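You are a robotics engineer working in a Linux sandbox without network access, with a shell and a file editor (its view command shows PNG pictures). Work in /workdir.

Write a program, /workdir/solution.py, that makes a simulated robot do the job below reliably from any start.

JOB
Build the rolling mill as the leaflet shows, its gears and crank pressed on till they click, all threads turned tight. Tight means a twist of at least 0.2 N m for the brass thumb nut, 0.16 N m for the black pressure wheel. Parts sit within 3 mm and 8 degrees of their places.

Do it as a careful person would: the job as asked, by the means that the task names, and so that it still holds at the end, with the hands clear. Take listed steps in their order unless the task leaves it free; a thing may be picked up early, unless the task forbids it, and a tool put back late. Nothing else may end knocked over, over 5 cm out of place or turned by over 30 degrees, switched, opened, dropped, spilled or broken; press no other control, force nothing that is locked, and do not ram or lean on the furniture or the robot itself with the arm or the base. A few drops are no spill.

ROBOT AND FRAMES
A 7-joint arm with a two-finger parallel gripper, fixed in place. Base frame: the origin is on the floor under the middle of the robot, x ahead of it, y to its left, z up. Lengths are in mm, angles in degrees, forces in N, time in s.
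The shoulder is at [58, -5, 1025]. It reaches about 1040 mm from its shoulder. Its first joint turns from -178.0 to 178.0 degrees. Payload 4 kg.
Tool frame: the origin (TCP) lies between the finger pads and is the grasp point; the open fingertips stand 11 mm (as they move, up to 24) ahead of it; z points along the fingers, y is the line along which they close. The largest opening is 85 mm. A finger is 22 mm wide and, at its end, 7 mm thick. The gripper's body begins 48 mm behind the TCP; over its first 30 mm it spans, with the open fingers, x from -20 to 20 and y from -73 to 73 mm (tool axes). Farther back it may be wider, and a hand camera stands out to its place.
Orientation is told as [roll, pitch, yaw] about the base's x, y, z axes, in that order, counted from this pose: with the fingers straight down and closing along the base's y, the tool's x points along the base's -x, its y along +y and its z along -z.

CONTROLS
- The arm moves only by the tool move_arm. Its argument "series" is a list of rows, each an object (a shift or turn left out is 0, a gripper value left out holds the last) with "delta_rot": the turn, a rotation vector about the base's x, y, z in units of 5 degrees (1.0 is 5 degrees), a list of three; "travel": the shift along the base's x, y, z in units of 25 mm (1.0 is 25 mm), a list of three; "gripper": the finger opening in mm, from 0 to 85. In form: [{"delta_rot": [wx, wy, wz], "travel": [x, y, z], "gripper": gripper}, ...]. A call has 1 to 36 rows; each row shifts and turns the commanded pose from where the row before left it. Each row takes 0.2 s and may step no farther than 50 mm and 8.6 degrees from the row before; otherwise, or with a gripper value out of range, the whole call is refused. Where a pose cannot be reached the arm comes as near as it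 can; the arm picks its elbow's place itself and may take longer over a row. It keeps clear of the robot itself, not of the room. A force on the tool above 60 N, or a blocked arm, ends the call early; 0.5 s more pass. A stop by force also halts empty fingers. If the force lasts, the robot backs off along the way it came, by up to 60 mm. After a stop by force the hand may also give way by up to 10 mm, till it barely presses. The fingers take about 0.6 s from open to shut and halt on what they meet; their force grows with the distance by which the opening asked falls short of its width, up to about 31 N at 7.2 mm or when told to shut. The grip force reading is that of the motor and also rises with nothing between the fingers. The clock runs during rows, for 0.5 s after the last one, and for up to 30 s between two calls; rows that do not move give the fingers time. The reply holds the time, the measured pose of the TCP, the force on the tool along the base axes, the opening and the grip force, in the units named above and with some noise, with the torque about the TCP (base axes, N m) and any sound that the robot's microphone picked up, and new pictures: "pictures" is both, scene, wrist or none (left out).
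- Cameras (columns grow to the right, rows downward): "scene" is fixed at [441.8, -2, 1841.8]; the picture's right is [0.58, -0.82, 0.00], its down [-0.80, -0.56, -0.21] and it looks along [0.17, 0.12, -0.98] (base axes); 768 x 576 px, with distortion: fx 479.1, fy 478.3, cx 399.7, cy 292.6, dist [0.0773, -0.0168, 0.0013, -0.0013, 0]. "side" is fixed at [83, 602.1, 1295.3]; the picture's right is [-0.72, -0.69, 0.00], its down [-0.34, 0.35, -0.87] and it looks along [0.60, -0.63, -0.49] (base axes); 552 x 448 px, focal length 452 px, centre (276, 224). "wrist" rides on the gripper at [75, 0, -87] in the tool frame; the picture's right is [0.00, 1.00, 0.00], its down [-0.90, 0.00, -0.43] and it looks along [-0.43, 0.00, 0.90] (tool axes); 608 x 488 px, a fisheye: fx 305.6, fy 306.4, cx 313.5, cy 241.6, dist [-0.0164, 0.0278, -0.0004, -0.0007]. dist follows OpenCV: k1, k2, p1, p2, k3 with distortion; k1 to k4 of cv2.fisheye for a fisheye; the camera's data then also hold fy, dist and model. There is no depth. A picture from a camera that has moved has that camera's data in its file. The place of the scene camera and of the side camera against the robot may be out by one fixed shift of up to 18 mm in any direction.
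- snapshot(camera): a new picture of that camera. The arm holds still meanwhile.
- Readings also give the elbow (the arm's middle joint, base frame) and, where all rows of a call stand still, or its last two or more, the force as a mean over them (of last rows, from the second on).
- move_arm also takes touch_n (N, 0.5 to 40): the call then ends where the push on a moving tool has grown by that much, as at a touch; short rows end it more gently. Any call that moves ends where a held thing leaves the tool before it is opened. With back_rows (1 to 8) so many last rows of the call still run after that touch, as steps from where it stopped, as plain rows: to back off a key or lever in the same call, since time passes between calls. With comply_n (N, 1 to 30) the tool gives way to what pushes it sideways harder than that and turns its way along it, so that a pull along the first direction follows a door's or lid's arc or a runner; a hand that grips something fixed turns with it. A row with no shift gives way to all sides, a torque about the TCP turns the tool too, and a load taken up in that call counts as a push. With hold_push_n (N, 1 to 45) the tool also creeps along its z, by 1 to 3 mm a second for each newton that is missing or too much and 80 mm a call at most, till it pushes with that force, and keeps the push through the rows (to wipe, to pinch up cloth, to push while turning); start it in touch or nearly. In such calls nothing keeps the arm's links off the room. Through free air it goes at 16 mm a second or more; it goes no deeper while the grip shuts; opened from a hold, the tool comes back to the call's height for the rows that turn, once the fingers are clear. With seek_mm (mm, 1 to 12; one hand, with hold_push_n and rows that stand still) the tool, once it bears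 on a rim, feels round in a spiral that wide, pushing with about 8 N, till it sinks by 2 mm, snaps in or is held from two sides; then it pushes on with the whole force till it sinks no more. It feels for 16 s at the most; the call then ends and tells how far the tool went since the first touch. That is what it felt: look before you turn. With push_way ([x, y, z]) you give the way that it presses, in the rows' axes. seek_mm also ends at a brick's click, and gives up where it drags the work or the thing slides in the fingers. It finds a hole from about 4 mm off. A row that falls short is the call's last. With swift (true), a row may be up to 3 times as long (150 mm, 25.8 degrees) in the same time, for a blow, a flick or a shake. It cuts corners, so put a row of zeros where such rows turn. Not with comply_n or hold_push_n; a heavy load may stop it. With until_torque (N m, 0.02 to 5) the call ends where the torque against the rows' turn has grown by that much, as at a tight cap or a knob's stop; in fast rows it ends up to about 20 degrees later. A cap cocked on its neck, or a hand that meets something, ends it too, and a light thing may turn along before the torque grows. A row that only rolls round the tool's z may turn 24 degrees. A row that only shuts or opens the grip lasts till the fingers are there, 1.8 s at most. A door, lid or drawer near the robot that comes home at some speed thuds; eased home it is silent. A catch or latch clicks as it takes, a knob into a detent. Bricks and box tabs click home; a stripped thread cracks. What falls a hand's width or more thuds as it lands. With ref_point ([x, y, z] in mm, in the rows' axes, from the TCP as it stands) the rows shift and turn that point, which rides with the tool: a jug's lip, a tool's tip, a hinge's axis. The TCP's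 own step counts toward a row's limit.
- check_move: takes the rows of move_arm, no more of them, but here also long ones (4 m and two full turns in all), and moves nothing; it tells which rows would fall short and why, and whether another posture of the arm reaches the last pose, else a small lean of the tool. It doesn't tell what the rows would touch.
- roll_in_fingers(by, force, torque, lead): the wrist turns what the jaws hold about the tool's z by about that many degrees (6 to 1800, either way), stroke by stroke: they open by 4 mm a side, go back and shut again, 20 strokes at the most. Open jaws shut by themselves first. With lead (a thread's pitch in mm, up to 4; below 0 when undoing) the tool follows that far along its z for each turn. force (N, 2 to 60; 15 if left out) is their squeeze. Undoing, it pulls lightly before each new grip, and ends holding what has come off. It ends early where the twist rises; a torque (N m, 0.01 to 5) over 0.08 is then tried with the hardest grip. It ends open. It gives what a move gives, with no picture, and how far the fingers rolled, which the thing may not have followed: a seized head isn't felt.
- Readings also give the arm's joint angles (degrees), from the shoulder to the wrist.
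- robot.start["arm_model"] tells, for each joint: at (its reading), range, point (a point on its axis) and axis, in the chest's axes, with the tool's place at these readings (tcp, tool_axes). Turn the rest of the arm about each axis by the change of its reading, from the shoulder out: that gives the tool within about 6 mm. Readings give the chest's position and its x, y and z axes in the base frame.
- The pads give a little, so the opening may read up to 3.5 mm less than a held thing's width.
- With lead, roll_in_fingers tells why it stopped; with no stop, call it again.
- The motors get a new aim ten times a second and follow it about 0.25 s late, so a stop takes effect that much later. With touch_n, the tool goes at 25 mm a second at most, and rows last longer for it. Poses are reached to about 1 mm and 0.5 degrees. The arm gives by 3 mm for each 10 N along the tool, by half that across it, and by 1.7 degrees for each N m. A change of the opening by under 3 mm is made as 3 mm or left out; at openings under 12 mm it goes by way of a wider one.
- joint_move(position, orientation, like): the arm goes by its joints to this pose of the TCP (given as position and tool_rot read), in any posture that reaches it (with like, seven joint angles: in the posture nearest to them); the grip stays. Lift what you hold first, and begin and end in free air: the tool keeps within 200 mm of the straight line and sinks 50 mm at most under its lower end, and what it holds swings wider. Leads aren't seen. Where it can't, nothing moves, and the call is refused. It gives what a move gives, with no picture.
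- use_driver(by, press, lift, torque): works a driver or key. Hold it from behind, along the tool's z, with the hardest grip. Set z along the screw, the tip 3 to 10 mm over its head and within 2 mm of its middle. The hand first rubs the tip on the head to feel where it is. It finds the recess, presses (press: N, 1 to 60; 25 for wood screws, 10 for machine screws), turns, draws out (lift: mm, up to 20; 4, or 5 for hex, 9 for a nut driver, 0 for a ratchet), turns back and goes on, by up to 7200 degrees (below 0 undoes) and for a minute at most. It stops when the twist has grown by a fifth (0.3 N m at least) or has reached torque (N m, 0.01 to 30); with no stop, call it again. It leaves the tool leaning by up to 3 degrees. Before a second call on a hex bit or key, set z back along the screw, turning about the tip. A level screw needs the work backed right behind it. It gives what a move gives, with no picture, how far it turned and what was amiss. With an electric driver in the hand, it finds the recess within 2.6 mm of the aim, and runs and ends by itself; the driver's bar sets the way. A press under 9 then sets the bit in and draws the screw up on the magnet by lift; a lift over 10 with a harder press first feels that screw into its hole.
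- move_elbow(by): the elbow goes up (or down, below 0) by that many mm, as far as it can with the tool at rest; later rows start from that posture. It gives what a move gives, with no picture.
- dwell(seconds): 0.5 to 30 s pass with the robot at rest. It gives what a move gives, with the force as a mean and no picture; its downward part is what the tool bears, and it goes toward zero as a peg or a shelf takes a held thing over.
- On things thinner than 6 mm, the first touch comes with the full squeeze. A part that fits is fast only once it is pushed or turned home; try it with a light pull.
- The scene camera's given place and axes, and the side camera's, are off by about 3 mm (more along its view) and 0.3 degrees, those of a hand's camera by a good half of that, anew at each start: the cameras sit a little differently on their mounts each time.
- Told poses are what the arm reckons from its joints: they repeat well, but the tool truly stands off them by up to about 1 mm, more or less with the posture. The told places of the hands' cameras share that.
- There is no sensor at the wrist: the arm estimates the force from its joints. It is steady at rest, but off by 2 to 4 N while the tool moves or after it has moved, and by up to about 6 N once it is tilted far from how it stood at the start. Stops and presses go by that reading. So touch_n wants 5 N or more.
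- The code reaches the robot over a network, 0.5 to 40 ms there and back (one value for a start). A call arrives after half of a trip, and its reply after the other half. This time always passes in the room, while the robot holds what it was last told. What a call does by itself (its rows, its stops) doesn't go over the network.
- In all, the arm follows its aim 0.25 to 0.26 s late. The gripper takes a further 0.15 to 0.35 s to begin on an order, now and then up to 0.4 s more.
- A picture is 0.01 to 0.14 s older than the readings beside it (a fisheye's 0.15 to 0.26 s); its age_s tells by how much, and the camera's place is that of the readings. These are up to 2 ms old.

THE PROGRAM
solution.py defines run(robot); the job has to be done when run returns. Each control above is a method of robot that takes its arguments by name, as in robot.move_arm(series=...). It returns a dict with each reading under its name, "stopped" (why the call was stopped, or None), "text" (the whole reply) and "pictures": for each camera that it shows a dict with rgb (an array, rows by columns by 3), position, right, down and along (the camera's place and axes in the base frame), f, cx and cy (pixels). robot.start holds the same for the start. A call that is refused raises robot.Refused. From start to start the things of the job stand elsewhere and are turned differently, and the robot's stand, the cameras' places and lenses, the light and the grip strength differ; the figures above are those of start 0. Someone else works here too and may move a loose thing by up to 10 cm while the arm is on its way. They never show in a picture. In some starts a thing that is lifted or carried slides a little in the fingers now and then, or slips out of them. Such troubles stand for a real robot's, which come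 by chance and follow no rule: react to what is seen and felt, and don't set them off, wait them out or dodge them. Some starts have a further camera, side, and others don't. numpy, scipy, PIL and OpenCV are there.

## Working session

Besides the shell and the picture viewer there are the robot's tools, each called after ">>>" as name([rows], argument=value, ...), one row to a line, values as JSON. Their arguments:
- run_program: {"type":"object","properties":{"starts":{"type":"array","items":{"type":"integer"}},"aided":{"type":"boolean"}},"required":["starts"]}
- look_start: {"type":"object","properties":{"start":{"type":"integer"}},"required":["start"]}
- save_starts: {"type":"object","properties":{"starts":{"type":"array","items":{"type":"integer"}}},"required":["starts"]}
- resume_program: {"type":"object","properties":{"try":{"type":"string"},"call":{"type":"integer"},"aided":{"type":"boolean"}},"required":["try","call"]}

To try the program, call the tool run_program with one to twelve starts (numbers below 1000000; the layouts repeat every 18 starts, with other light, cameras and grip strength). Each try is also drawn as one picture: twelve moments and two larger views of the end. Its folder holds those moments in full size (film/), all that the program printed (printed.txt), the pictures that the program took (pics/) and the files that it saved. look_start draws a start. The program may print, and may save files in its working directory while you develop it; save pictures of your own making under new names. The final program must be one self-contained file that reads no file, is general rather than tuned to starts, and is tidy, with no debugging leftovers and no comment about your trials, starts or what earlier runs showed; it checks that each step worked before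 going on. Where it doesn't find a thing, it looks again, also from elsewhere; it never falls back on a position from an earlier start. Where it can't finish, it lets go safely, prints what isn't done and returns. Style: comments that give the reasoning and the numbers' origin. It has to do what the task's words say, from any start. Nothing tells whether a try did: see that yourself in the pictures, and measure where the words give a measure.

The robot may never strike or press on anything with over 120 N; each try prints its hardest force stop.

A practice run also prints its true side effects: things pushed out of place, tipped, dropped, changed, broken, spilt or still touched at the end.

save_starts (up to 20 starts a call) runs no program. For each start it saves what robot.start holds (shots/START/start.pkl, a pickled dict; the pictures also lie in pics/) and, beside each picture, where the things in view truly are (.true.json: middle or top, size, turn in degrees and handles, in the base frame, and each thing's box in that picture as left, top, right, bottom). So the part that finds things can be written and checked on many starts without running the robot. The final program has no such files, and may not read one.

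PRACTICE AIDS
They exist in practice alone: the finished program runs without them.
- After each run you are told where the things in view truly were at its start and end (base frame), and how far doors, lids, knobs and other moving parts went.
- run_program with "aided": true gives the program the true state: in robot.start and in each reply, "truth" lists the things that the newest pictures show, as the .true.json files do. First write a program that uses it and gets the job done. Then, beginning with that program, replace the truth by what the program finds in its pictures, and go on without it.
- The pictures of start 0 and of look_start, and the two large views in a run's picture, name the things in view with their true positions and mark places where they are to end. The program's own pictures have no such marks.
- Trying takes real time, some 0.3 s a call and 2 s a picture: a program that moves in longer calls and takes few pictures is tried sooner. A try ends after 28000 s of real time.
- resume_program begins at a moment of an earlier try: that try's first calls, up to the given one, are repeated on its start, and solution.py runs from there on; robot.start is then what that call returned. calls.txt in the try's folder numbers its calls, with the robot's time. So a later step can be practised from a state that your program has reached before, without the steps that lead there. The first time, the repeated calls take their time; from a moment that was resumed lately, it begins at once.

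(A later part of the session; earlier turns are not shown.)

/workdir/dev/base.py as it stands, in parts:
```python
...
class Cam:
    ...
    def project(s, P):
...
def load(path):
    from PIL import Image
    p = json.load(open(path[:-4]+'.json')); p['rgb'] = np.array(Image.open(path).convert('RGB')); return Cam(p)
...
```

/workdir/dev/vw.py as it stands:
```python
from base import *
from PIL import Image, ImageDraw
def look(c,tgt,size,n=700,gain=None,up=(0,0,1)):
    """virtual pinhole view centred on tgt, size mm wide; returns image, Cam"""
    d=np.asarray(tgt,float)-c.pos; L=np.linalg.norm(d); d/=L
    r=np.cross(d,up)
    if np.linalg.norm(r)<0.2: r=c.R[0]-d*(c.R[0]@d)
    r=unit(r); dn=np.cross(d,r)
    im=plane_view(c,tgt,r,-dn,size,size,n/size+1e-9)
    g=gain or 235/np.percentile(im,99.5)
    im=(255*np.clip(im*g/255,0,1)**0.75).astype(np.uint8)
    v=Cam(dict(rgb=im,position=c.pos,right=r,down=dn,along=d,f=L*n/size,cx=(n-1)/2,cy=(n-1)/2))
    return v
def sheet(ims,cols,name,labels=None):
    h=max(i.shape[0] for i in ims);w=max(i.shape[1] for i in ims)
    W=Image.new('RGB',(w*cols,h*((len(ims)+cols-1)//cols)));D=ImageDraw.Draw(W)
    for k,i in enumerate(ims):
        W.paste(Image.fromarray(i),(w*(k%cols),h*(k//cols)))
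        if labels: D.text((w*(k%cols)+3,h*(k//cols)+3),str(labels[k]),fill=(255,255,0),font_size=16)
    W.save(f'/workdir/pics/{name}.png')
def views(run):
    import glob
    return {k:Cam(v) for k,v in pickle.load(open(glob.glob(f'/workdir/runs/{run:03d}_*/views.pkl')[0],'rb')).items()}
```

>>> run_program(starts=[11,1,9,10,13,17], aided=true)

```text
start 11: the program ran to its end; ended at 29 s after 37 calls; force stops 0; side effects: none; picture: runs/007_start11/film.png
truly, at the start (base frame, mm): 
truly, at the end (base frame, mm): 
.1 8.2 7.6
(0.3, 0, 0) (0, 0, 0) 1 0 {} -> [-0.3  0.  -0.1] [0. 0. 0.] [ 519.8  290.2 1073.5] 85.0 0.1 8.8 8.3
(0.3, 0, 0) (0, 0, 0) 1 0 {} -> [ 0.7 -0.5 -0.2] [0. 0. 0.] [ 520.8  289.7 1073.3] 85.0 0.1 9.5 9.1
(0.3, 0, 0) (0, 0, 0) 1 0 {} -> [-0.3  0.2  0.1] [0. 0. 0.] [ 520.8  289.9 1073.4] 85.0 0.1 10.2 9.8
(0.3, 0, 0) (0, 0, 0) 1 0 {} -> [-0.3  0.   0.1] [0. 0. 0.] [ 520.8  289.9 1073.5] 85.0 0.0 11.5 10.5
(0, -0.2, 0.1) (0, 0, 0) 1 0 {} -> [ 0.   0.2 -0.2] [0. 0. 0.] [ 520.8  289.9 1073.4] 85.0 0.0 13.4 11.2
(0, -0.2, 0.1) (0, 0, 0) 1 0 {} -> [ 0.   0.1 -0.1] [0. 0. 0.] [ 520.8  289.8 1073.4] 85.0 0.1 14.2 11.9
(0, -0.2, 0.1) (0, 0, 0) 1 0 {} -> [ 0.   0.3 -0.1] [0. 0. 0.] [ 520.8  289.9 1073.4] 85.0 0.1 15.2 12.7
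(0, -0.2, 0.1) (0, 0, 0) 1 0 {} -> [ 0.   0.2 -0.1] [0. 0. 0.] [ 520.8  289.9 1073.4] 85.0 0.0 15.9 13.4
(0, 1, 0) (0, 0, 0.2) 1 0 {} -> [ 0.  -1.1  0. ] [ 0.   0.  -0.2] [ 520.8  289.8 1073.4] 85.0 0.2 16.7 14.1
(0, 1, 0) (0, 0, 0.2) 1 0 {} -> [0.6 0.3 0.4] [-0.  -0.   0.3] [ 521.4  291.1 1073.8] 85.0 0.1 17.3 14.8
(0, 1, 0) (0, 0, 0.2) 1 0 {} -> [ 0.1  0.3 -0.2] [-0.1 -0.  -0.2] [ 521.5  292.4 1073.6] 85.0 0.1 18.0 15.5
(0, 0, -60) (0, 0, 0) 6 0 {} -> [-0.4  0.6 -0.5] [0. 0. 0.] [ 521.1  293.  1013.1] 85.0 0.1 21.3 17.2
(0, 0, 0) (0, 0, 0) 1 0 {} -> [-0.1  0.   0.4] [ 0.1  0.  -0. ] [ 521.   293.  1013.5] 85.0 0.2 22.0 18.0
(0, 0, 0) (0, 0, 60) 3 0 {} -> [ 0.7 -0.8 -0.1] [-0.04 -0.14  0.1 ] [ 521.7  292.2 1013.4] 85.0 0.0 23.8 19.9
(0, 0, 0) (0, 0, 0) 1 0 {} -> [-0.4  0.3  0.2] [0. 0. 0.] [ 521.3  292.5 1013.6] 85.0 0.1 24.5 20.6
(0, 0, 0) (0, 0, -60) 3 0 {} -> [-0.8  0.3 -0.4] [-0.2   0.13 -0.3 ] [ 520.5  292.8 1013.2] 85.0 0.1 26.9 22.1
(0, 0, 0) (0, 0, 0) 1 0 {} -> [ 0.2 -0.1  0.5] [ 0.1 -0.1  0.1] [ 520.7  292.7 1013.7] 85.0 0.1 27.5 22.8
(0, 0, 0) (0, 0, 0) 1 0 {'gripper': 85} -> [ 0.   0.  -0.2] [0. 0. 0.] [ 520.7  292.7 1013.5] 85.0 0.0 28.3 23.5
(0, 0, 0) (0, 0, 0) 1 0 {'gripper': 60} -> [0. 0. 0.] [0. 0. 0.] [ 520.7  292.7 1013.5] 60.1 0.0 31.4 24.6
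(0, 0, 0) (0, 0, 0) 1 0 {'gripper': 40} -> [0. 0. 0.] [0. 0. 0.] [ 520.7  292.7 1013.5] 40.2 0.0 34.7 26.0
(0, 0, 0) (0, 0, 0) 1 0 {'gripper': 25} -> [0. 0. 0.] [0. 0. 0.] [ 520.7  292.7 1013.5] 25.4 0.1 39.1 27.1
(0, 0, 0) (0, 0, 0) 1 0 {'gripper': 14} -> [0. 0. 0.] [0. 0. 0.] [ 520.7  292.7 1013.5] 14.0 0.0 41.7 28.2
(0, 0, 0) (0, 0, 0) 1 0 {'gripper': 0} -> [0. 0. 0.] [0. 0. 0.] [ 520.7  292.7 1013.5] 0.0 30.6 44.4 29.4
/workdir/runs/007_start11 1798070548.537155 1798070594.6228373

start 1: the program ran to its end; ended at 31 s after 37 calls; force stops 0; side effects: none; picture: runs/007_start1/film.png
truly, at the start (base frame, mm): 
truly, at the end (base frame, mm): 
2] 85.1 0.2 7.4 9.1
(0.3, 0, 0) (0, 0, 0) 1 0 {} -> [-0.4  1.   0.2] [0. 0. 0.] [ 364.3  307.5 1059.4] 85.1 0.0 7.8 9.8
(0.3, 0, 0) (0, 0, 0) 1 0 {} -> [-0.1 -0.4  0.1] [0. 0. 0.] [ 364.5  307.1 1059.5] 85.1 0.1 8.4 10.5
(0.3, 0, 0) (0, 0, 0) 1 0 {} -> [-0.3  0.   0.1] [0. 0. 0.] [ 364.5  307.1 1059.6] 85.1 0.0 9.7 11.2
(0.3, 0, 0) (0, 0, 0) 1 0 {} -> [ 0.8 -0.1 -0.2] [0. 0. 0.] [ 365.6  307.  1059.4] 85.1 0.1 10.2 12.0
(0, -0.2, 0.1) (0, 0, 0) 1 0 {} -> [-0.1  0.3 -0.1] [0. 0. 0.] [ 365.5  307.1 1059.4] 85.1 0.0 10.6 12.7
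(0, -0.2, 0.1) (0, 0, 0) 1 0 {} -> [ 0.   0.2 -0. ] [0. 0. 0.] [ 365.5  307.1 1059.5] 85.1 0.1 11.0 13.4
(0, -0.2, 0.1) (0, 0, 0) 1 0 {} -> [ 0.   0.2 -0.2] [0. 0. 0.] [ 365.5  307.1 1059.4] 85.1 0.1 11.5 14.1
(0, -0.2, 0.1) (0, 0, 0) 1 0 {} -> [ 0.   0.2 -0.1] [0. 0. 0.] [ 365.5  307.1 1059.4] 85.1 0.1 12.0 14.9
(0, 1, 0) (0, 0, 0.2) 1 0 {} -> [ 0. -1.  0.] [ 0.   0.  -0.2] [ 365.5  307.1 1059.4] 85.1 0.0 12.5 15.6
(0, 1, 0) (0, 0, 0.2) 1 0 {} -> [0.2 0.3 0.8] [0.  0.  0.3] [ 365.7  308.4 1060.2] 85.1 0.0 13.8 16.3
(0, 1, 0) (0, 0, 0.2) 1 0 {} -> [-0.2  0.1  0. ] [ 0.   0.  -0.2] [ 365.5  309.5 1060.2] 85.1 0.0 14.2 17.1
(0, 0, -60) (0, 0, 0) 6 0 {} -> [-0.4 -0.2 -0.3] [0. 0. 0.] [365.1 309.3 999.9] 85.1 0.0 15.0 18.8
(0, 0, 0) (0, 0, 0) 1 0 {} -> [0.1 0.2 0.5] [0. 0. 0.] [ 365.2  309.5 1000.4] 85.1 0.1 15.6 19.5
(0, 0, 0) (0, 0, 60) 3 0 {} -> [ 0.2 -0.1  0. ] [-0.07 -0.29  0.1 ] [ 365.4  309.4 1000.4] 85.1 0.1 16.7 21.2
(0, 0, 0) (0, 0, 0) 1 0 {} -> [-0.1  0.1 -0.3] [ 0.05  0.09 -0.1 ] [ 365.3  309.5 1000.1] 85.1 0.0 18.1 21.9
(0, 0, 0) (0, 0, -60) 3 0 {} -> [-0.3  0.4  0.3] [-0.25  0.22 -0.1 ] [ 365.   309.9 1000.4] 85.1 0.2 19.3 23.2
(0, 0, 0) (0, 0, 0) 1 0 {} -> [ 0.4 -0.4  0. ] [-0.   0.   0.3] [ 365.4  309.5 1000.4] 85.1 0.2 20.1 24.0
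(0, 0, 0) (0, 0, 0) 1 0 {'gripper': 85} -> [ 0.   0.  -0.1] [0. 0. 0.] [ 365.4  309.5 1000.3] 85.1 0.0 20.8 24.7
(0, 0, 0) (0, 0, 0) 1 0 {'gripper': 60} -> [0. 0. 0.] [0. 0. 0.] [ 365.4  309.5 1000.3] 60.5 0.0 24.3 25.9
(0, 0, 0) (0, 0, 0) 1 0 {'gripper': 40} -> [0. 0. 0.] [0. 0. 0.] [ 365.4  309.5 1000.3] 40.0 0.0 27.4 27.0
(0, 0, 0) (0, 0, 0) 1 0 {'gripper': 25} -> [0. 0. 0.] [0. 0. 0.] [ 365.4  309.5 1000.3] 25.3 0.1 31.8 28.2
(0, 0, 0) (0, 0, 0) 1 0 {'gripper': 14} -> [0. 0. 0.] [0. 0. 0.] [ 365.4  309.5 1000.3] 14.1 0.1 35.1 29.4
(0, 0, 0) (0, 0, 0) 1 0 {'gripper': 0} -> [0. 0. 0.] [0. 0. 0.] [ 365.4  309.5 1000.3] 0.0 27.3 39.0 30.5
/workdir/runs/007_start1 1798070530.9132047 1798070572.542551

start 9: the program ran to its end; ended at 28 s after 37 calls; force stops 0; side effects: none; picture: runs/007_start9/film.png
truly, at the start (base frame, mm): 
truly, at the end (base frame, mm): 
.7] 85.1 0.1 5.8 7.6
(0.3, 0, 0) (0, 0, 0) 1 0 {} -> [-0.3  0.1  0. ] [0. 0. 0.] [ 418.1  289.3 1038.7] 85.1 0.0 6.2 8.3
(0.3, 0, 0) (0, 0, 0) 1 0 {} -> [-0.3  0.  -0.1] [0. 0. 0.] [ 418.1  289.3 1038.6] 85.1 0.0 6.7 9.1
(0.3, 0, 0) (0, 0, 0) 1 0 {} -> [ 0.8 -0.3  0.4] [0. 0. 0.] [ 419.2  289.  1039. ] 85.1 0.1 7.1 9.8
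(0.3, 0, 0) (0, 0, 0) 1 0 {} -> [-0.4  0.1 -0.1] [0. 0. 0.] [ 419.1  289.1 1038.9] 85.1 0.1 7.5 10.5
(0, -0.2, 0.1) (0, 0, 0) 1 0 {} -> [ 0.   0.2 -0.1] [0. 0. 0.] [ 419.1  289.1 1038.9] 85.1 0.0 9.1 11.2
(0, -0.2, 0.1) (0, 0, 0) 1 0 {} -> [ 0.   0.2 -0.1] [0. 0. 0.] [ 419.1  289.1 1038.9] 85.1 0.2 9.5 11.9
(0, -0.2, 0.1) (0, 0, 0) 1 0 {} -> [ 0.   0.2 -0.1] [0. 0. 0.] [ 419.1  289.1 1038.9] 85.1 0.1 10.0 12.7
(0, -0.2, 0.1) (0, 0, 0) 1 0 {} -> [ 0.   0.2 -0.1] [0. 0. 0.] [ 419.1  289.1 1038.9] 85.1 0.0 10.5 13.4
(0, 1, 0) (0, 0, 0.2) 1 0 {} -> [ 0. -1.  0.] [ 0.   0.  -0.2] [ 419.1  289.1 1038.9] 85.1 0.1 11.0 14.1
(0, 1, 0) (0, 0, 0.2) 1 0 {} -> [-0.5  0.6  0.2] [-0.  -0.   0.4] [ 418.6  290.7 1039.1] 85.1 0.1 11.4 14.8
(0, 1, 0) (0, 0, 0.2) 1 0 {} -> [ 0.4 -0.2  0. ] [ 0.   0.  -0.3] [ 419.   291.5 1039.1] 85.1 0.1 11.9 15.5
(0, 0, -60) (0, 0, 0) 6 0 {} -> [-0.5 -0.2 -0.7] [-0.   0.1 -0. ] [418.5 291.3 978.4] 85.1 0.0 13.7 17.2
(0, 0, 0) (0, 0, 0) 1 0 {} -> [-0.1  0.   0.6] [ 0.  -0.1  0. ] [418.4 291.3 979. ] 85.1 0.1 14.1 18.0
(0, 0, 0) (0, 0, 60) 3 0 {} -> [ 0.6 -0.3  0.6] [ 0.11 -0.18  0.2 ] [419.  291.  979.6] 85.1 0.1 14.9 19.5
(0, 0, 0) (0, 0, 0) 1 0 {} -> [-0.3  0.1 -0.5] [-0.04  0.14 -0.1 ] [418.7 291.1 979.1] 85.1 0.1 15.5 20.3
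(0, 0, 0) (0, 0, -60) 3 0 {} -> [0.3 0.4 0.2] [-0.16  0.27 -0.4 ] [419.  291.5 979.3] 85.1 0.2 16.5 21.5
(0, 0, 0) (0, 0, 0) 1 0 {} -> [ 0.  -0.2 -0.2] [-0.1 -0.   0.3] [419.  291.3 979.1] 85.1 0.0 18.3 22.2
(0, 0, 0) (0, 0, 0) 1 0 {'gripper': 85} -> [ 0.   0.  -0.1] [-0.   0.   0.1] [419.  291.3 979. ] 85.1 0.0 19.1 22.9
(0, 0, 0) (0, 0, 0) 1 0 {'gripper': 60} -> [0. 0. 0.] [0. 0. 0.] [419.  291.3 979. ] 59.9 0.1 22.3 24.1
(0, 0, 0) (0, 0, 0) 1 0 {'gripper': 40} -> [0. 0. 0.] [ 0.  -0.  -0.1] [419.  291.3 979. ] 40.0 0.0 25.7 25.2
(0, 0, 0) (0, 0, 0) 1 0 {'gripper': 25} -> [0. 0. 0.] [-0.   0.   0.1] [419.  291.3 979. ] 25.2 0.0 29.4 26.4
(0, 0, 0) (0, 0, 0) 1 0 {'gripper': 14} -> [0. 0. 0.] [0. 0. 0.] [419.  291.3 979. ] 14.0 0.1 32.7 27.5
(0, 0, 0) (0, 0, 0) 1 0 {'gripper': 0} -> [0. 0. 0.] [0. 0. 0.] [419.  291.3 979. ] 0.0 31.0 37.7 28.5
/workdir/runs/007_start9 1798070532.4240522 1798070572.7339242

start 10: the program ran to its end; ended at 28 s after 37 calls; force stops 0; side effects: none; picture: runs/007_start10/film.png
truly, at the start (base frame, mm): 
truly, at the end (base frame, mm): 
 0 {} -> [-0.3  0.1  0. ] [0. 0. 0.] [ 481.3  205.8 1126.9] 85.1 0.1 6.6 8.2
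(0.3, 0, 0) (0, 0, 0) 1 0 {} -> [-0.3  0.  -0.1] [-0.   0.1 -0. ] [ 481.3  205.8 1126.8] 85.1 0.1 7.1 8.9
(0.3, 0, 0) (0, 0, 0) 1 0 {} -> [0.6 0.4 0. ] [ 0.  -0.1  0. ] [ 482.2  206.2 1126.8] 85.1 0.0 7.5 9.6
(0.3, 0, 0) (0, 0, 0) 1 0 {} -> [-0.4  0.  -0.1] [-0.   0.1 -0. ] [ 482.1  206.2 1126.7] 85.1 0.1 8.0 10.3
(0, -0.2, 0.1) (0, 0, 0) 1 0 {} -> [ 0.   0.2 -0. ] [ 0.  -0.1  0. ] [ 482.1  206.2 1126.8] 85.1 0.0 9.5 11.1
(0, -0.2, 0.1) (0, 0, 0) 1 0 {} -> [ 0.   0.2 -0.1] [0. 0. 0.] [ 482.1  206.2 1126.8] 85.1 0.0 10.1 11.8
(0, -0.2, 0.1) (0, 0, 0) 1 0 {} -> [ 0.6 -0.6  1.2] [0. 0. 0.] [ 482.7  205.4 1128.1] 85.1 0.1 10.7 12.5
(0, -0.2, 0.1) (0, 0, 0) 1 0 {} -> [-0.1  0.2 -0.3] [0. 0. 0.] [ 482.6  205.4 1127.9] 85.1 0.0 11.1 13.2
(0, 1, 0) (0, 0, 0.2) 1 0 {} -> [-0.5 -0.2 -0.2] [ 0.   0.  -0.2] [ 482.1  206.2 1127.7] 85.1 0.1 11.7 13.9
(0, 1, 0) (0, 0, 0.2) 1 0 {} -> [0.4 0.4 0. ] [-0.   0.   0.3] [ 482.5  207.6 1127.7] 85.1 0.0 12.2 14.7
(0, 1, 0) (0, 0, 0.2) 1 0 {} -> [-0.4 -0.1  0.2] [ 0.   0.  -0.2] [ 482.1  208.5 1127.9] 85.1 0.1 12.7 15.4
(0, 0, -60) (0, 0, 0) 6 0 {} -> [ 0.3 -0.7 -0.5] [-0.   0.1  0. ] [ 482.4  207.8 1067.4] 85.1 0.1 14.7 17.1
(0, 0, 0) (0, 0, 0) 1 0 {} -> [-0.1  0.2  0.4] [ 0.  -0.1 -0. ] [ 482.3  208.  1067.8] 85.1 0.0 15.2 17.8
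(0, 0, 0) (0, 0, 60) 3 0 {} -> [0.4 0.3 0.6] [ 0.34 -0.16  0.1 ] [ 482.7  208.3 1068.4] 85.1 0.0 16.3 19.4
(0, 0, 0) (0, 0, 0) 1 0 {} -> [-0.2  0.1 -0.5] [-0.17  0.1  -0.1 ] [ 482.5  208.4 1067.9] 85.1 0.1 16.8 20.2
(0, 0, 0) (0, 0, -60) 3 0 {} -> [-0.3 -0.6  0.2] [-0.25  0.22 -0.5 ] [ 482.2  207.8 1068.1] 85.1 0.0 17.6 21.4
(0, 0, 0) (0, 0, 0) 1 0 {} -> [-0.2  0.2 -0.1] [-0.  -0.   0.4] [ 482.  208. 1068.] 85.1 0.2 19.1 22.1
(0, 0, 0) (0, 0, 0) 1 0 {'gripper': 85} -> [ 0.1  0.  -0.2] [-0.   0.1 -0. ] [ 482.1  208.  1067.8] 85.1 0.1 19.7 22.9
(0, 0, 0) (0, 0, 0) 1 0 {'gripper': 60} -> [0. 0. 0.] [0. 0. 0.] [ 482.1  208.  1067.8] 60.0 0.2 23.1 24.0
(0, 0, 0) (0, 0, 0) 1 0 {'gripper': 40} -> [0. 0. 0.] [0. 0. 0.] [ 482.1  208.  1067.8] 39.9 0.0 26.1 25.1
(0, 0, 0) (0, 0, 0) 1 0 {'gripper': 25} -> [0. 0. 0.] [0. 0. 0.] [ 482.1  208.  1067.8] 25.1 0.1 29.3 26.3
(0, 0, 0) (0, 0, 0) 1 0 {'gripper': 14} -> [0. 0. 0.] [0. 0. 0.] [ 482.1  208.  1067.8] 14.1 0.2 32.9 27.4
(0, 0, 0) (0, 0, 0) 1 0 {'gripper': 0} -> [0. 0. 0.] [0. 0. 0.] [ 482.1  208.  1067.8] 0.0 30.5 37.3 28.4
/workdir/runs/007_start10 1798070529.5681612 1798070569.3626266

start 13: the program ran to its end; ended at 29 s after 37 calls; force stops 0; side effects: none; picture: runs/007_start13/film.png
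truly, at the start (base frame, mm): 
truly, at the end (base frame, mm): 
 7.5
(0.3, 0, 0) (0, 0, 0) 1 0 {} -> [-0.3  0.  -0.1] [0. 0. 0.] [ 298.   387.5 1070.4] 85.0 0.0 6.7 8.3
(0.3, 0, 0) (0, 0, 0) 1 0 {} -> [-0.3  0.   0. ] [0. 0. 0.] [ 298.   387.5 1070.4] 85.0 0.1 7.1 9.0
(0.3, 0, 0) (0, 0, 0) 1 0 {} -> [0.7 0.4 0.2] [0. 0. 0.] [ 299.   387.9 1070.6] 85.0 0.0 7.5 9.7
(0.3, 0, 0) (0, 0, 0) 1 0 {} -> [-0.4  0.   0. ] [0. 0. 0.] [ 298.9  387.9 1070.6] 85.0 0.0 8.0 10.4
(0, -0.2, 0.1) (0, 0, 0) 1 0 {} -> [ 0.   0.2 -0.1] [0. 0. 0.] [ 298.9  387.9 1070.6] 85.0 0.1 9.4 11.2
(0, -0.2, 0.1) (0, 0, 0) 1 0 {} -> [ 0.   0.2 -0.1] [0. 0. 0.] [ 298.9  387.9 1070.6] 85.0 0.1 9.9 11.9
(0, -0.2, 0.1) (0, 0, 0) 1 0 {} -> [ 0.5 -0.7  0. ] [0. 0. 0.] [ 299.4  387.  1070.7] 85.0 0.1 10.4 12.6
(0, -0.2, 0.1) (0, 0, 0) 1 0 {} -> [-0.1  0.2 -0.1] [0. 0. 0.] [ 299.3  387.  1070.7] 85.0 0.1 10.9 13.4
(0, 1, 0) (0, 0, 0.2) 1 0 {} -> [-0.4 -0.1  0.8] [ 0.   0.  -0.2] [ 298.9  387.9 1071.5] 85.0 0.0 11.4 14.1
(0, 1, 0) (0, 0, 0.2) 1 0 {} -> [-0.2 -0.1  0. ] [0.  0.  0.3] [ 298.7  388.8 1071.5] 85.0 0.0 12.0 14.8
(0, 1, 0) (0, 0, 0.2) 1 0 {} -> [0.1 0.4 0.1] [ 0.   0.  -0.2] [ 298.8  390.2 1071.6] 85.0 0.0 12.5 15.5
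(0, 0, -60) (0, 0, 0) 6 0 {} -> [ 0.2 -0.7 -0.3] [-0.1 -0.   0. ] [ 299.   389.5 1011.3] 85.0 0.0 14.2 17.3
(0, 0, 0) (0, 0, 0) 1 0 {} -> [ 0.  -0.1  0.1] [ 0.1  0.  -0. ] [ 299.   389.4 1011.4] 85.0 0.1 14.7 18.0
(0, 0, 0) (0, 0, 60) 3 0 {} -> [ 0.4  0.2 -0.3] [ 0.14 -0.04  0.2 ] [ 299.4  389.6 1011.1] 85.0 0.0 15.6 19.4
(0, 0, 0) (0, 0, 0) 1 0 {} -> [-0.4  0.  -0.1] [-0.05 -0.09 -0.  ] [ 299.   389.6 1011. ] 85.0 0.0 16.1 20.1
(0, 0, 0) (0, 0, -60) 3 0 {} -> [-0.3  0.3  0.7] [-0.21  0.36 -0.2 ] [ 298.7  389.9 1011.7] 85.0 0.0 16.8 21.4
(0, 0, 0) (0, 0, 0) 1 0 {} -> [ 0.4 -0.1  0. ] [ 0.  -0.1  0.4] [ 299.1  389.8 1011.7] 85.0 0.1 18.4 22.1
(0, 0, 0) (0, 0, 0) 1 0 {'gripper': 85} -> [ 0.   0.  -0.1] [0. 0. 0.] [ 299.1  389.8 1011.6] 85.0 0.0 18.9 22.9
(0, 0, 0) (0, 0, 0) 1 0 {'gripper': 60} -> [0. 0. 0.] [0. 0. 0.] [ 299.1  389.8 1011.6] 60.5 0.1 22.1 24.2
(0, 0, 0) (0, 0, 0) 1 0 {'gripper': 40} -> [0. 0. 0.] [0. 0. 0.] [ 299.1  389.8 1011.6] 40.2 0.1 25.4 25.4
(0, 0, 0) (0, 0, 0) 1 0 {'gripper': 25} -> [0. 0. 0.] [0. 0. 0.] [ 299.1  389.8 1011.6] 25.2 0.1 28.8 26.6
(0, 0, 0) (0, 0, 0) 1 0 {'gripper': 14} -> [0. 0. 0.] [0. 0. 0.] [ 299.1  389.8 1011.6] 14.3 0.0 33.3 27.7
(0, 0, 0) (0, 0, 0) 1 0 {'gripper': 0} -> [0. 0. 0.] [0. 0. 0.] [ 299.1  389.8 1011.6] 0.0 25.5 37.2 28.9
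/workdir/runs/007_start13 1798070530.7931714 1798070570.1454809

start 17: the program ran to its end; ended at 31 s after 37 calls; force stops 0; side effects: none; picture: runs/007_start17/film.png
truly, at the start (base frame, mm): 
truly, at the end (base frame, mm): 
.7 7.7
(0.3, 0, 0) (0, 0, 0) 1 0 {} -> [0.4 0.8 0.2] [0. 0. 0.] [ 336.4  256.4 1118.4] 85.2 0.1 9.4 8.4
(0.3, 0, 0) (0, 0, 0) 1 0 {} -> [-0.4 -0.1  0.1] [0. 0. 0.] [ 336.3  256.3 1118.5] 85.2 0.1 10.2 9.2
(0.3, 0, 0) (0, 0, 0) 1 0 {} -> [-0.3  0.   0. ] [0. 0. 0.] [ 336.3  256.3 1118.5] 85.2 0.1 10.8 9.9
(0.3, 0, 0) (0, 0, 0) 1 0 {} -> [-0.3  0.   0. ] [0. 0. 0.] [ 336.3  256.3 1118.5] 85.2 0.0 11.6 10.6
(0, -0.2, 0.1) (0, 0, 0) 1 0 {} -> [ 0.8 -0.7 -0.2] [ 0.   0.  -0.1] [ 337.1  255.4 1118.4] 85.2 0.0 13.5 11.3
(0, -0.2, 0.1) (0, 0, 0) 1 0 {} -> [-0.1  0.3 -0.1] [0.  0.  0.1] [ 337.   255.5 1118.4] 85.2 0.1 14.3 12.1
(0, -0.2, 0.1) (0, 0, 0) 1 0 {} -> [ 0.   0.2 -0.1] [0. 0. 0.] [ 337.   255.5 1118.4] 85.2 0.1 15.2 12.8
(0, -0.2, 0.1) (0, 0, 0) 1 0 {} -> [ 0.   0.2 -0.1] [0. 0. 0.] [ 337.   255.5 1118.4] 85.2 0.2 15.8 13.5
(0, 1, 0) (0, 0, 0.2) 1 0 {} -> [ 0. -1.  0.] [ 0.   0.  -0.2] [ 337.   255.5 1118.4] 85.2 0.0 16.7 14.2
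(0, 1, 0) (0, 0, 0.2) 1 0 {} -> [ 0.   0.6 -0.2] [0.  0.  0.3] [ 337.   257.1 1118.2] 85.2 0.0 17.3 15.0
(0, 1, 0) (0, 0, 0.2) 1 0 {} -> [0.  0.6 0. ] [ 0.   0.  -0.2] [ 337.   258.7 1118.2] 85.2 0.0 18.0 15.7
(0, 0, -60) (0, 0, 0) 6 0 {} -> [-0.3 -0.3  0.4] [-0.1 -0.  -0.1] [ 336.7  258.4 1058.6] 85.2 0.0 20.9 17.4
(0, 0, 0) (0, 0, 0) 1 0 {} -> [-0.1  0.1  0.5] [0.1 0.  0.1] [ 336.6  258.5 1059.1] 85.2 0.1 21.6 18.2
(0, 0, 0) (0, 0, 60) 3 0 {} -> [ 0.7 -0.1 -0.2] [ 0.02 -0.23  0.3 ] [ 337.3  258.4 1058.9] 85.2 0.0 23.3 20.5
(0, 0, 0) (0, 0, 0) 1 0 {} -> [-0.1  0.  -0.2] [-0.09  0.05 -0.1 ] [ 337.2  258.4 1058.7] 85.2 0.0 23.9 21.2
(0, 0, 0) (0, 0, -60) 3 0 {} -> [0.1 0.1 0.3] [-0.04 -0.14 -0.5 ] [ 337.3  258.5 1059. ] 85.2 0.0 26.3 22.6
(0, 0, 0) (0, 0, 0) 1 0 {} -> [-0.4  0.  -0.6] [-0.   0.1  0.4] [ 336.9  258.5 1058.4] 85.2 0.0 26.8 23.3
(0, 0, 0) (0, 0, 0) 1 0 {'gripper': 85} -> [0. 0. 0.] [0. 0. 0.] [ 336.9  258.5 1058.4] 85.2 0.0 27.4 24.1
(0, 0, 0) (0, 0, 0) 1 0 {'gripper': 60} -> [0. 0. 0.] [0. 0. 0.] [ 336.9  258.5 1058.4] 60.1 0.0 30.9 25.2
(0, 0, 0) (0, 0, 0) 1 0 {'gripper': 40} -> [0. 0. 0.] [0. 0. 0.] [ 336.9  258.5 1058.4] 40.0 0.0 35.0 26.8
(0, 0, 0) (0, 0, 0) 1 0 {'gripper': 25} -> [0. 0. 0.] [0. 0. 0.] [ 336.9  258.5 1058.4] 25.2 0.1 38.8 28.1
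(0, 0, 0) (0, 0, 0) 1 0 {'gripper': 14} -> [0. 0. 0.] [0. 0. 0.] [ 336.9  258.5 1058.4] 14.4 0.2 41.3 29.3
(0, 0, 0) (0, 0, 0) 1 0 {'gripper': 0} -> [0. 0. 0.] [0. 0. 0.] [ 336.9  258.5 1058.4] 0.0 25.5 43.8 30.6
/workdir/runs/007_start17 1798070552.5158174 1798070597.981262
```

```bash
cd /workdir; ls runs; cat runs/*_start11/printed.txt; tail -qn1 runs/0{06,07,08,09,10,11}*/printed.txt
```

```text
001_start0
003_start0
004_start0
005_start0
007_start1
007_start10
007_start11
007_start13
007_start17
007_start9
(0, 0, 0) (0, 0, 0) 1 0 {} -> [0. 0. 0.] [-0.1  0.   0. ] [ 459.8  290.2 1073.1] 85.0 0.1 1.1 1.3
(60, 0, 0) (0, 0, 0) 2 0 {} -> [ 0.2 -0.2 -0.1] [ 0.1  0.2 -0. ] [ 520.  290. 1073.] 85.0 0.1 2.0 2.2
(0, 0, 0) (0, 0, 0) 1 0 {} -> [0. 0. 0.] [-0.  -0.2  0. ] [ 520.  290. 1073.] 85.0 0.1 2.6 2.9
(0, 0, 0) (0, 0, 0) 1 0 {} -> [0.  0.1 0.1] [0. 0. 0.] [ 520.   290.1 1073.1] 85.0 0.1 3.2 3.6
(-60, 0, 0) (0, 0, 0) 2 0 {} -> [ 0.  -0.2  0.2] [-0.  -0.1  0. ] [ 460.   289.9 1073.3] 85.0 0.0 4.2 4.7
(0, 0, 0) (0, 0, 0) 1 0 {} -> [ 0.3  0.  -0.3] [ 0.   0.1 -0. ] [ 460.3  289.9 1073. ] 85.0 0.0 4.8 5.4
(60, 0, 0) (0, 0, 0) 2 3 {} -> [-0.4  0.3  0.5] [0. 0. 0.] [ 519.9  290.2 1073.5] 85.0 0.0 7.2 6.9
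(0, 0, 0) (0, 0, 0) 1 0 {} -> [-0.1  0.   0.1] [0. 0. 0.] [ 519.8  290.2 1073.6] 85.0 0.1 8.2 7.6
(0.3, 0, 0) (0, 0, 0) 1 0 {} -> [-0.3  0.  -0.1] [0. 0. 0.] [ 519.8  290.2 1073.5] 85.0 0.1 8.8 8.3
(0.3, 0, 0) (0, 0, 0) 1 0 {} -> [ 0.7 -0.5 -0.2] [0. 0. 0.] [ 520.8  289.7 1073.3] 85.0 0.1 9.5 9.1
(0.3, 0, 0) (0, 0, 0) 1 0 {} -> [-0.3  0.2  0.1] [0. 0. 0.] [ 520.8  289.9 1073.4] 85.0 0.1 10.2 9.8
(0.3, 0, 0) (0, 0, 0) 1 0 {} -> [-0.3  0.   0.1] [0. 0. 0.] [ 520.8  289.9 1073.5] 85.0 0.0 11.5 10.5
(0, -0.2, 0.1) (0, 0, 0) 1 0 {} -> [ 0.   0.2 -0.2] [0. 0. 0.] [ 520.8  289.9 1073.4] 85.0 0.0 13.4 11.2
(0, -0.2, 0.1) (0, 0, 0) 1 0 {} -> [ 0.   0.1 -0.1] [0. 0. 0.] [ 520.8  289.8 1073.4] 85.0 0.1 14.2 11.9
(0, -0.2, 0.1) (0, 0, 0) 1 0 {} -> [ 0.   0.3 -0.1] [0. 0. 0.] [ 520.8  289.9 1073.4] 85.0 0.1 15.2 12.7
(0, -0.2, 0.1) (0, 0, 0) 1 0 {} -> [ 0.   0.2 -0.1] [0. 0. 0.] [ 520.8  289.9 1073.4] 85.0 0.0 15.9 13.4
(0, 1, 0) (0, 0, 0.2) 1 0 {} -> [ 0.  -1.1  0. ] [ 0.   0.  -0.2] [ 520.8  289.8 1073.4] 85.0 0.2 16.7 14.1
(0, 1, 0) (0, 0, 0.2) 1 0 {} -> [0.6 0.3 0.4] [-0.  -0.   0.3] [ 521.4  291.1 1073.8] 85.0 0.1 17.3 14.8
(0, 1, 0) (0, 0, 0.2) 1 0 {} -> [ 0.1  0.3 -0.2] [-0.1 -0.  -0.2] [ 521.5  292.4 1073.6] 85.0 0.1 18.0 15.5
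(0, 0, -60) (0, 0, 0) 6 0 {} -> [-0.4  0.6 -0.5] [0. 0. 0.] [ 521.1  293.  1013.1] 85.0 0.1 21.3 17.2
(0, 0, 0) (0, 0, 0) 1 0 {} -> [-0.1  0.   0.4] [ 0.1  0.  -0. ] [ 521.   293.  1013.5] 85.0 0.2 22.0 18.0
(0, 0, 0) (0, 0, 60) 3 0 {} -> [ 0.7 -0.8 -0.1] [-0.04 -0.14  0.1 ] [ 521.7  292.2 1013.4] 85.0 0.0 23.8 19.9
(0, 0, 0) (0, 0, 0) 1 0 {} -> [-0.4  0.3  0.2] [0. 0. 0.] [ 521.3  292.5 1013.6] 85.0 0.1 24.5 20.6
(0, 0, 0) (0, 0, -60) 3 0 {} -> [-0.8  0.3 -0.4] [-0.2   0.13 -0.3 ] [ 520.5  292.8 1013.2] 85.0 0.1 26.9 22.1
(0, 0, 0) (0, 0, 0) 1 0 {} -> [ 0.2 -0.1  0.5] [ 0.1 -0.1  0.1] [ 520.7  292.7 1013.7] 85.0 0.1 27.5 22.8
(0, 0, 0) (0, 0, 0) 1 0 {'gripper': 85} -> [ 0.   0.  -0.2] [0. 0. 0.] [ 520.7  292.7 1013.5] 85.0 0.0 28.3 23.5
(0, 0, 0) (0, 0, 0) 1 0 {'gripper': 60} -> [0. 0. 0.] [0. 0. 0.] [ 520.7  292.7 1013.5] 60.1 0.0 31.4 24.6
(0, 0, 0) (0, 0, 0) 1 0 {'gripper': 40} -> [0. 0. 0.] [0. 0. 0.] [ 520.7  292.7 1013.5] 40.2 0.0 34.7 26.0
(0, 0, 0) (0, 0, 0) 1 0 {'gripper': 25} -> [0. 0. 0.] [0. 0. 0.] [ 520.7  292.7 1013.5] 25.4 0.1 39.1 27.1
(0, 0, 0) (0, 0, 0) 1 0 {'gripper': 14} -> [0. 0. 0.] [0. 0. 0.] [ 520.7  292.7 1013.5] 14.0 0.0 41.7 28.2
(0, 0, 0) (0, 0, 0) 1 0 {'gripper': 0} -> [0. 0. 0.] [0. 0. 0.] [ 520.7  292.7 1013.5] 0.0 30.6 44.4 29.4
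/workdir/runs/007_start11 1798070548.537155 1798070594.6228373
/workdir/runs/007_start1 1798070530.9132047 1798070572.542551
/workdir/runs/007_start10 1798070529.5681612 1798070569.3626266
/workdir/runs/007_start11 1798070548.537155 1798070594.6228373
/workdir/runs/007_start13 1798070530.7931714 1798070570.1454809
/workdir/runs/007_start17 1798070552.5158174 1798070597.981262
/workdir/runs/007_start9 1798070532.4240522 1798070572.7339242tail: cannot open 'runs/006*/printed.txt' for reading: No such file or directory
tail: cannot open 'runs/008*/printed.txt' for reading: No such file or directory
tail: cannot open 'runs/009*/printed.txt' for reading: No such file or directory
tail: cannot open 'runs/010*/printed.txt' for reading: No such file or directory
tail: cannot open 'runs/011*/printed.txt' for reading: No such file or directory
```

```bash
cd /workdir/dev
cat > t.py <<'E'
from vw import *
V={k:Cam(v) for k,v in pickle.load(open('../runs/007_start1/views.pkl','rb')).items()}
ims=[(255*(V[k].rgb/255.)**.55).astype(np.uint8) for k in ('g85','g40','g14')]
for s in (0,17,12):
    d=pickle.load(open(f'../shots/{s}/start.pkl','rb'));c=Cam(d['pictures']['side'])
    ims.append(look(c,np.array(d['position'])+[0,0,80],300,600).rgb)
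sheet(ims,3,'a')
for s in list(range(18))+[18,36,54,27,45,34,52,1008,1009,1010,1011,1012]:
    d=pickle.load(open(f'../shots/{s}/start.pkl','rb'));c=Cam(d['pictures']['side']);print(s,c.project(np.array(d['position'])+[0,0,200]).round(),end=' ')
E
python3 t.py; python3 -c "
from PIL import Image
print(Image.open('../runs/005_start0/film/03_39s.png').size)"; ls ../runs/005_start0/film
```

```text
0 [484.  -7.] 1 [260. -42.] 2 [391.  36.] 3 [502. -95.] 4 [447. -39.] 5 [593. -23.] 6 [ 208. -223.] 7 [390. -46.] 8 [344. -93.] 9 [264.  16.] 10 [311. -91.] 11 [282. -40.] 12 [435. -94.] 13 [ 139. -123.] 14 [462. -58.] 15 [356.  -2.] 16 [398. -34.] 17 [271.  79.] 18 [508. -54.] 36 [245.  -6.] 54 [254. -27.] 27 [253. -52.] 45 [448. -30.] 34 [ 448. -158.] 52 [ 446. -103.] 1008 [233. -54.] 1009 [ 325. -155.] 1010 [ 394. -109.] 1011 [ 292. -118.] 1012 [499. -96.] 00_0s.png
01_11s.png
02_21s.png
03_33s.png
04_48s.png
05_62s.png
06_82s.png
07_96s.png
08_109s.png
09_122s.png
10_137s.png
11_145s.pngTraceback (most recent call last):
  File "<string>", line 3, in <module>
    print(Image.open('../runs/005_start0/film/03_39s.png').size)
          ~~~~~~~~~~^^^^^^^^^^^^^^^^^^^^^^^^^^^^^^^^^^^^^^
    fp = builtins.open(filename, "rb")
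FileNotFoundError: [Errno 2] No such file or directory: '../runs/005_start0/film/03_39s.png'
```

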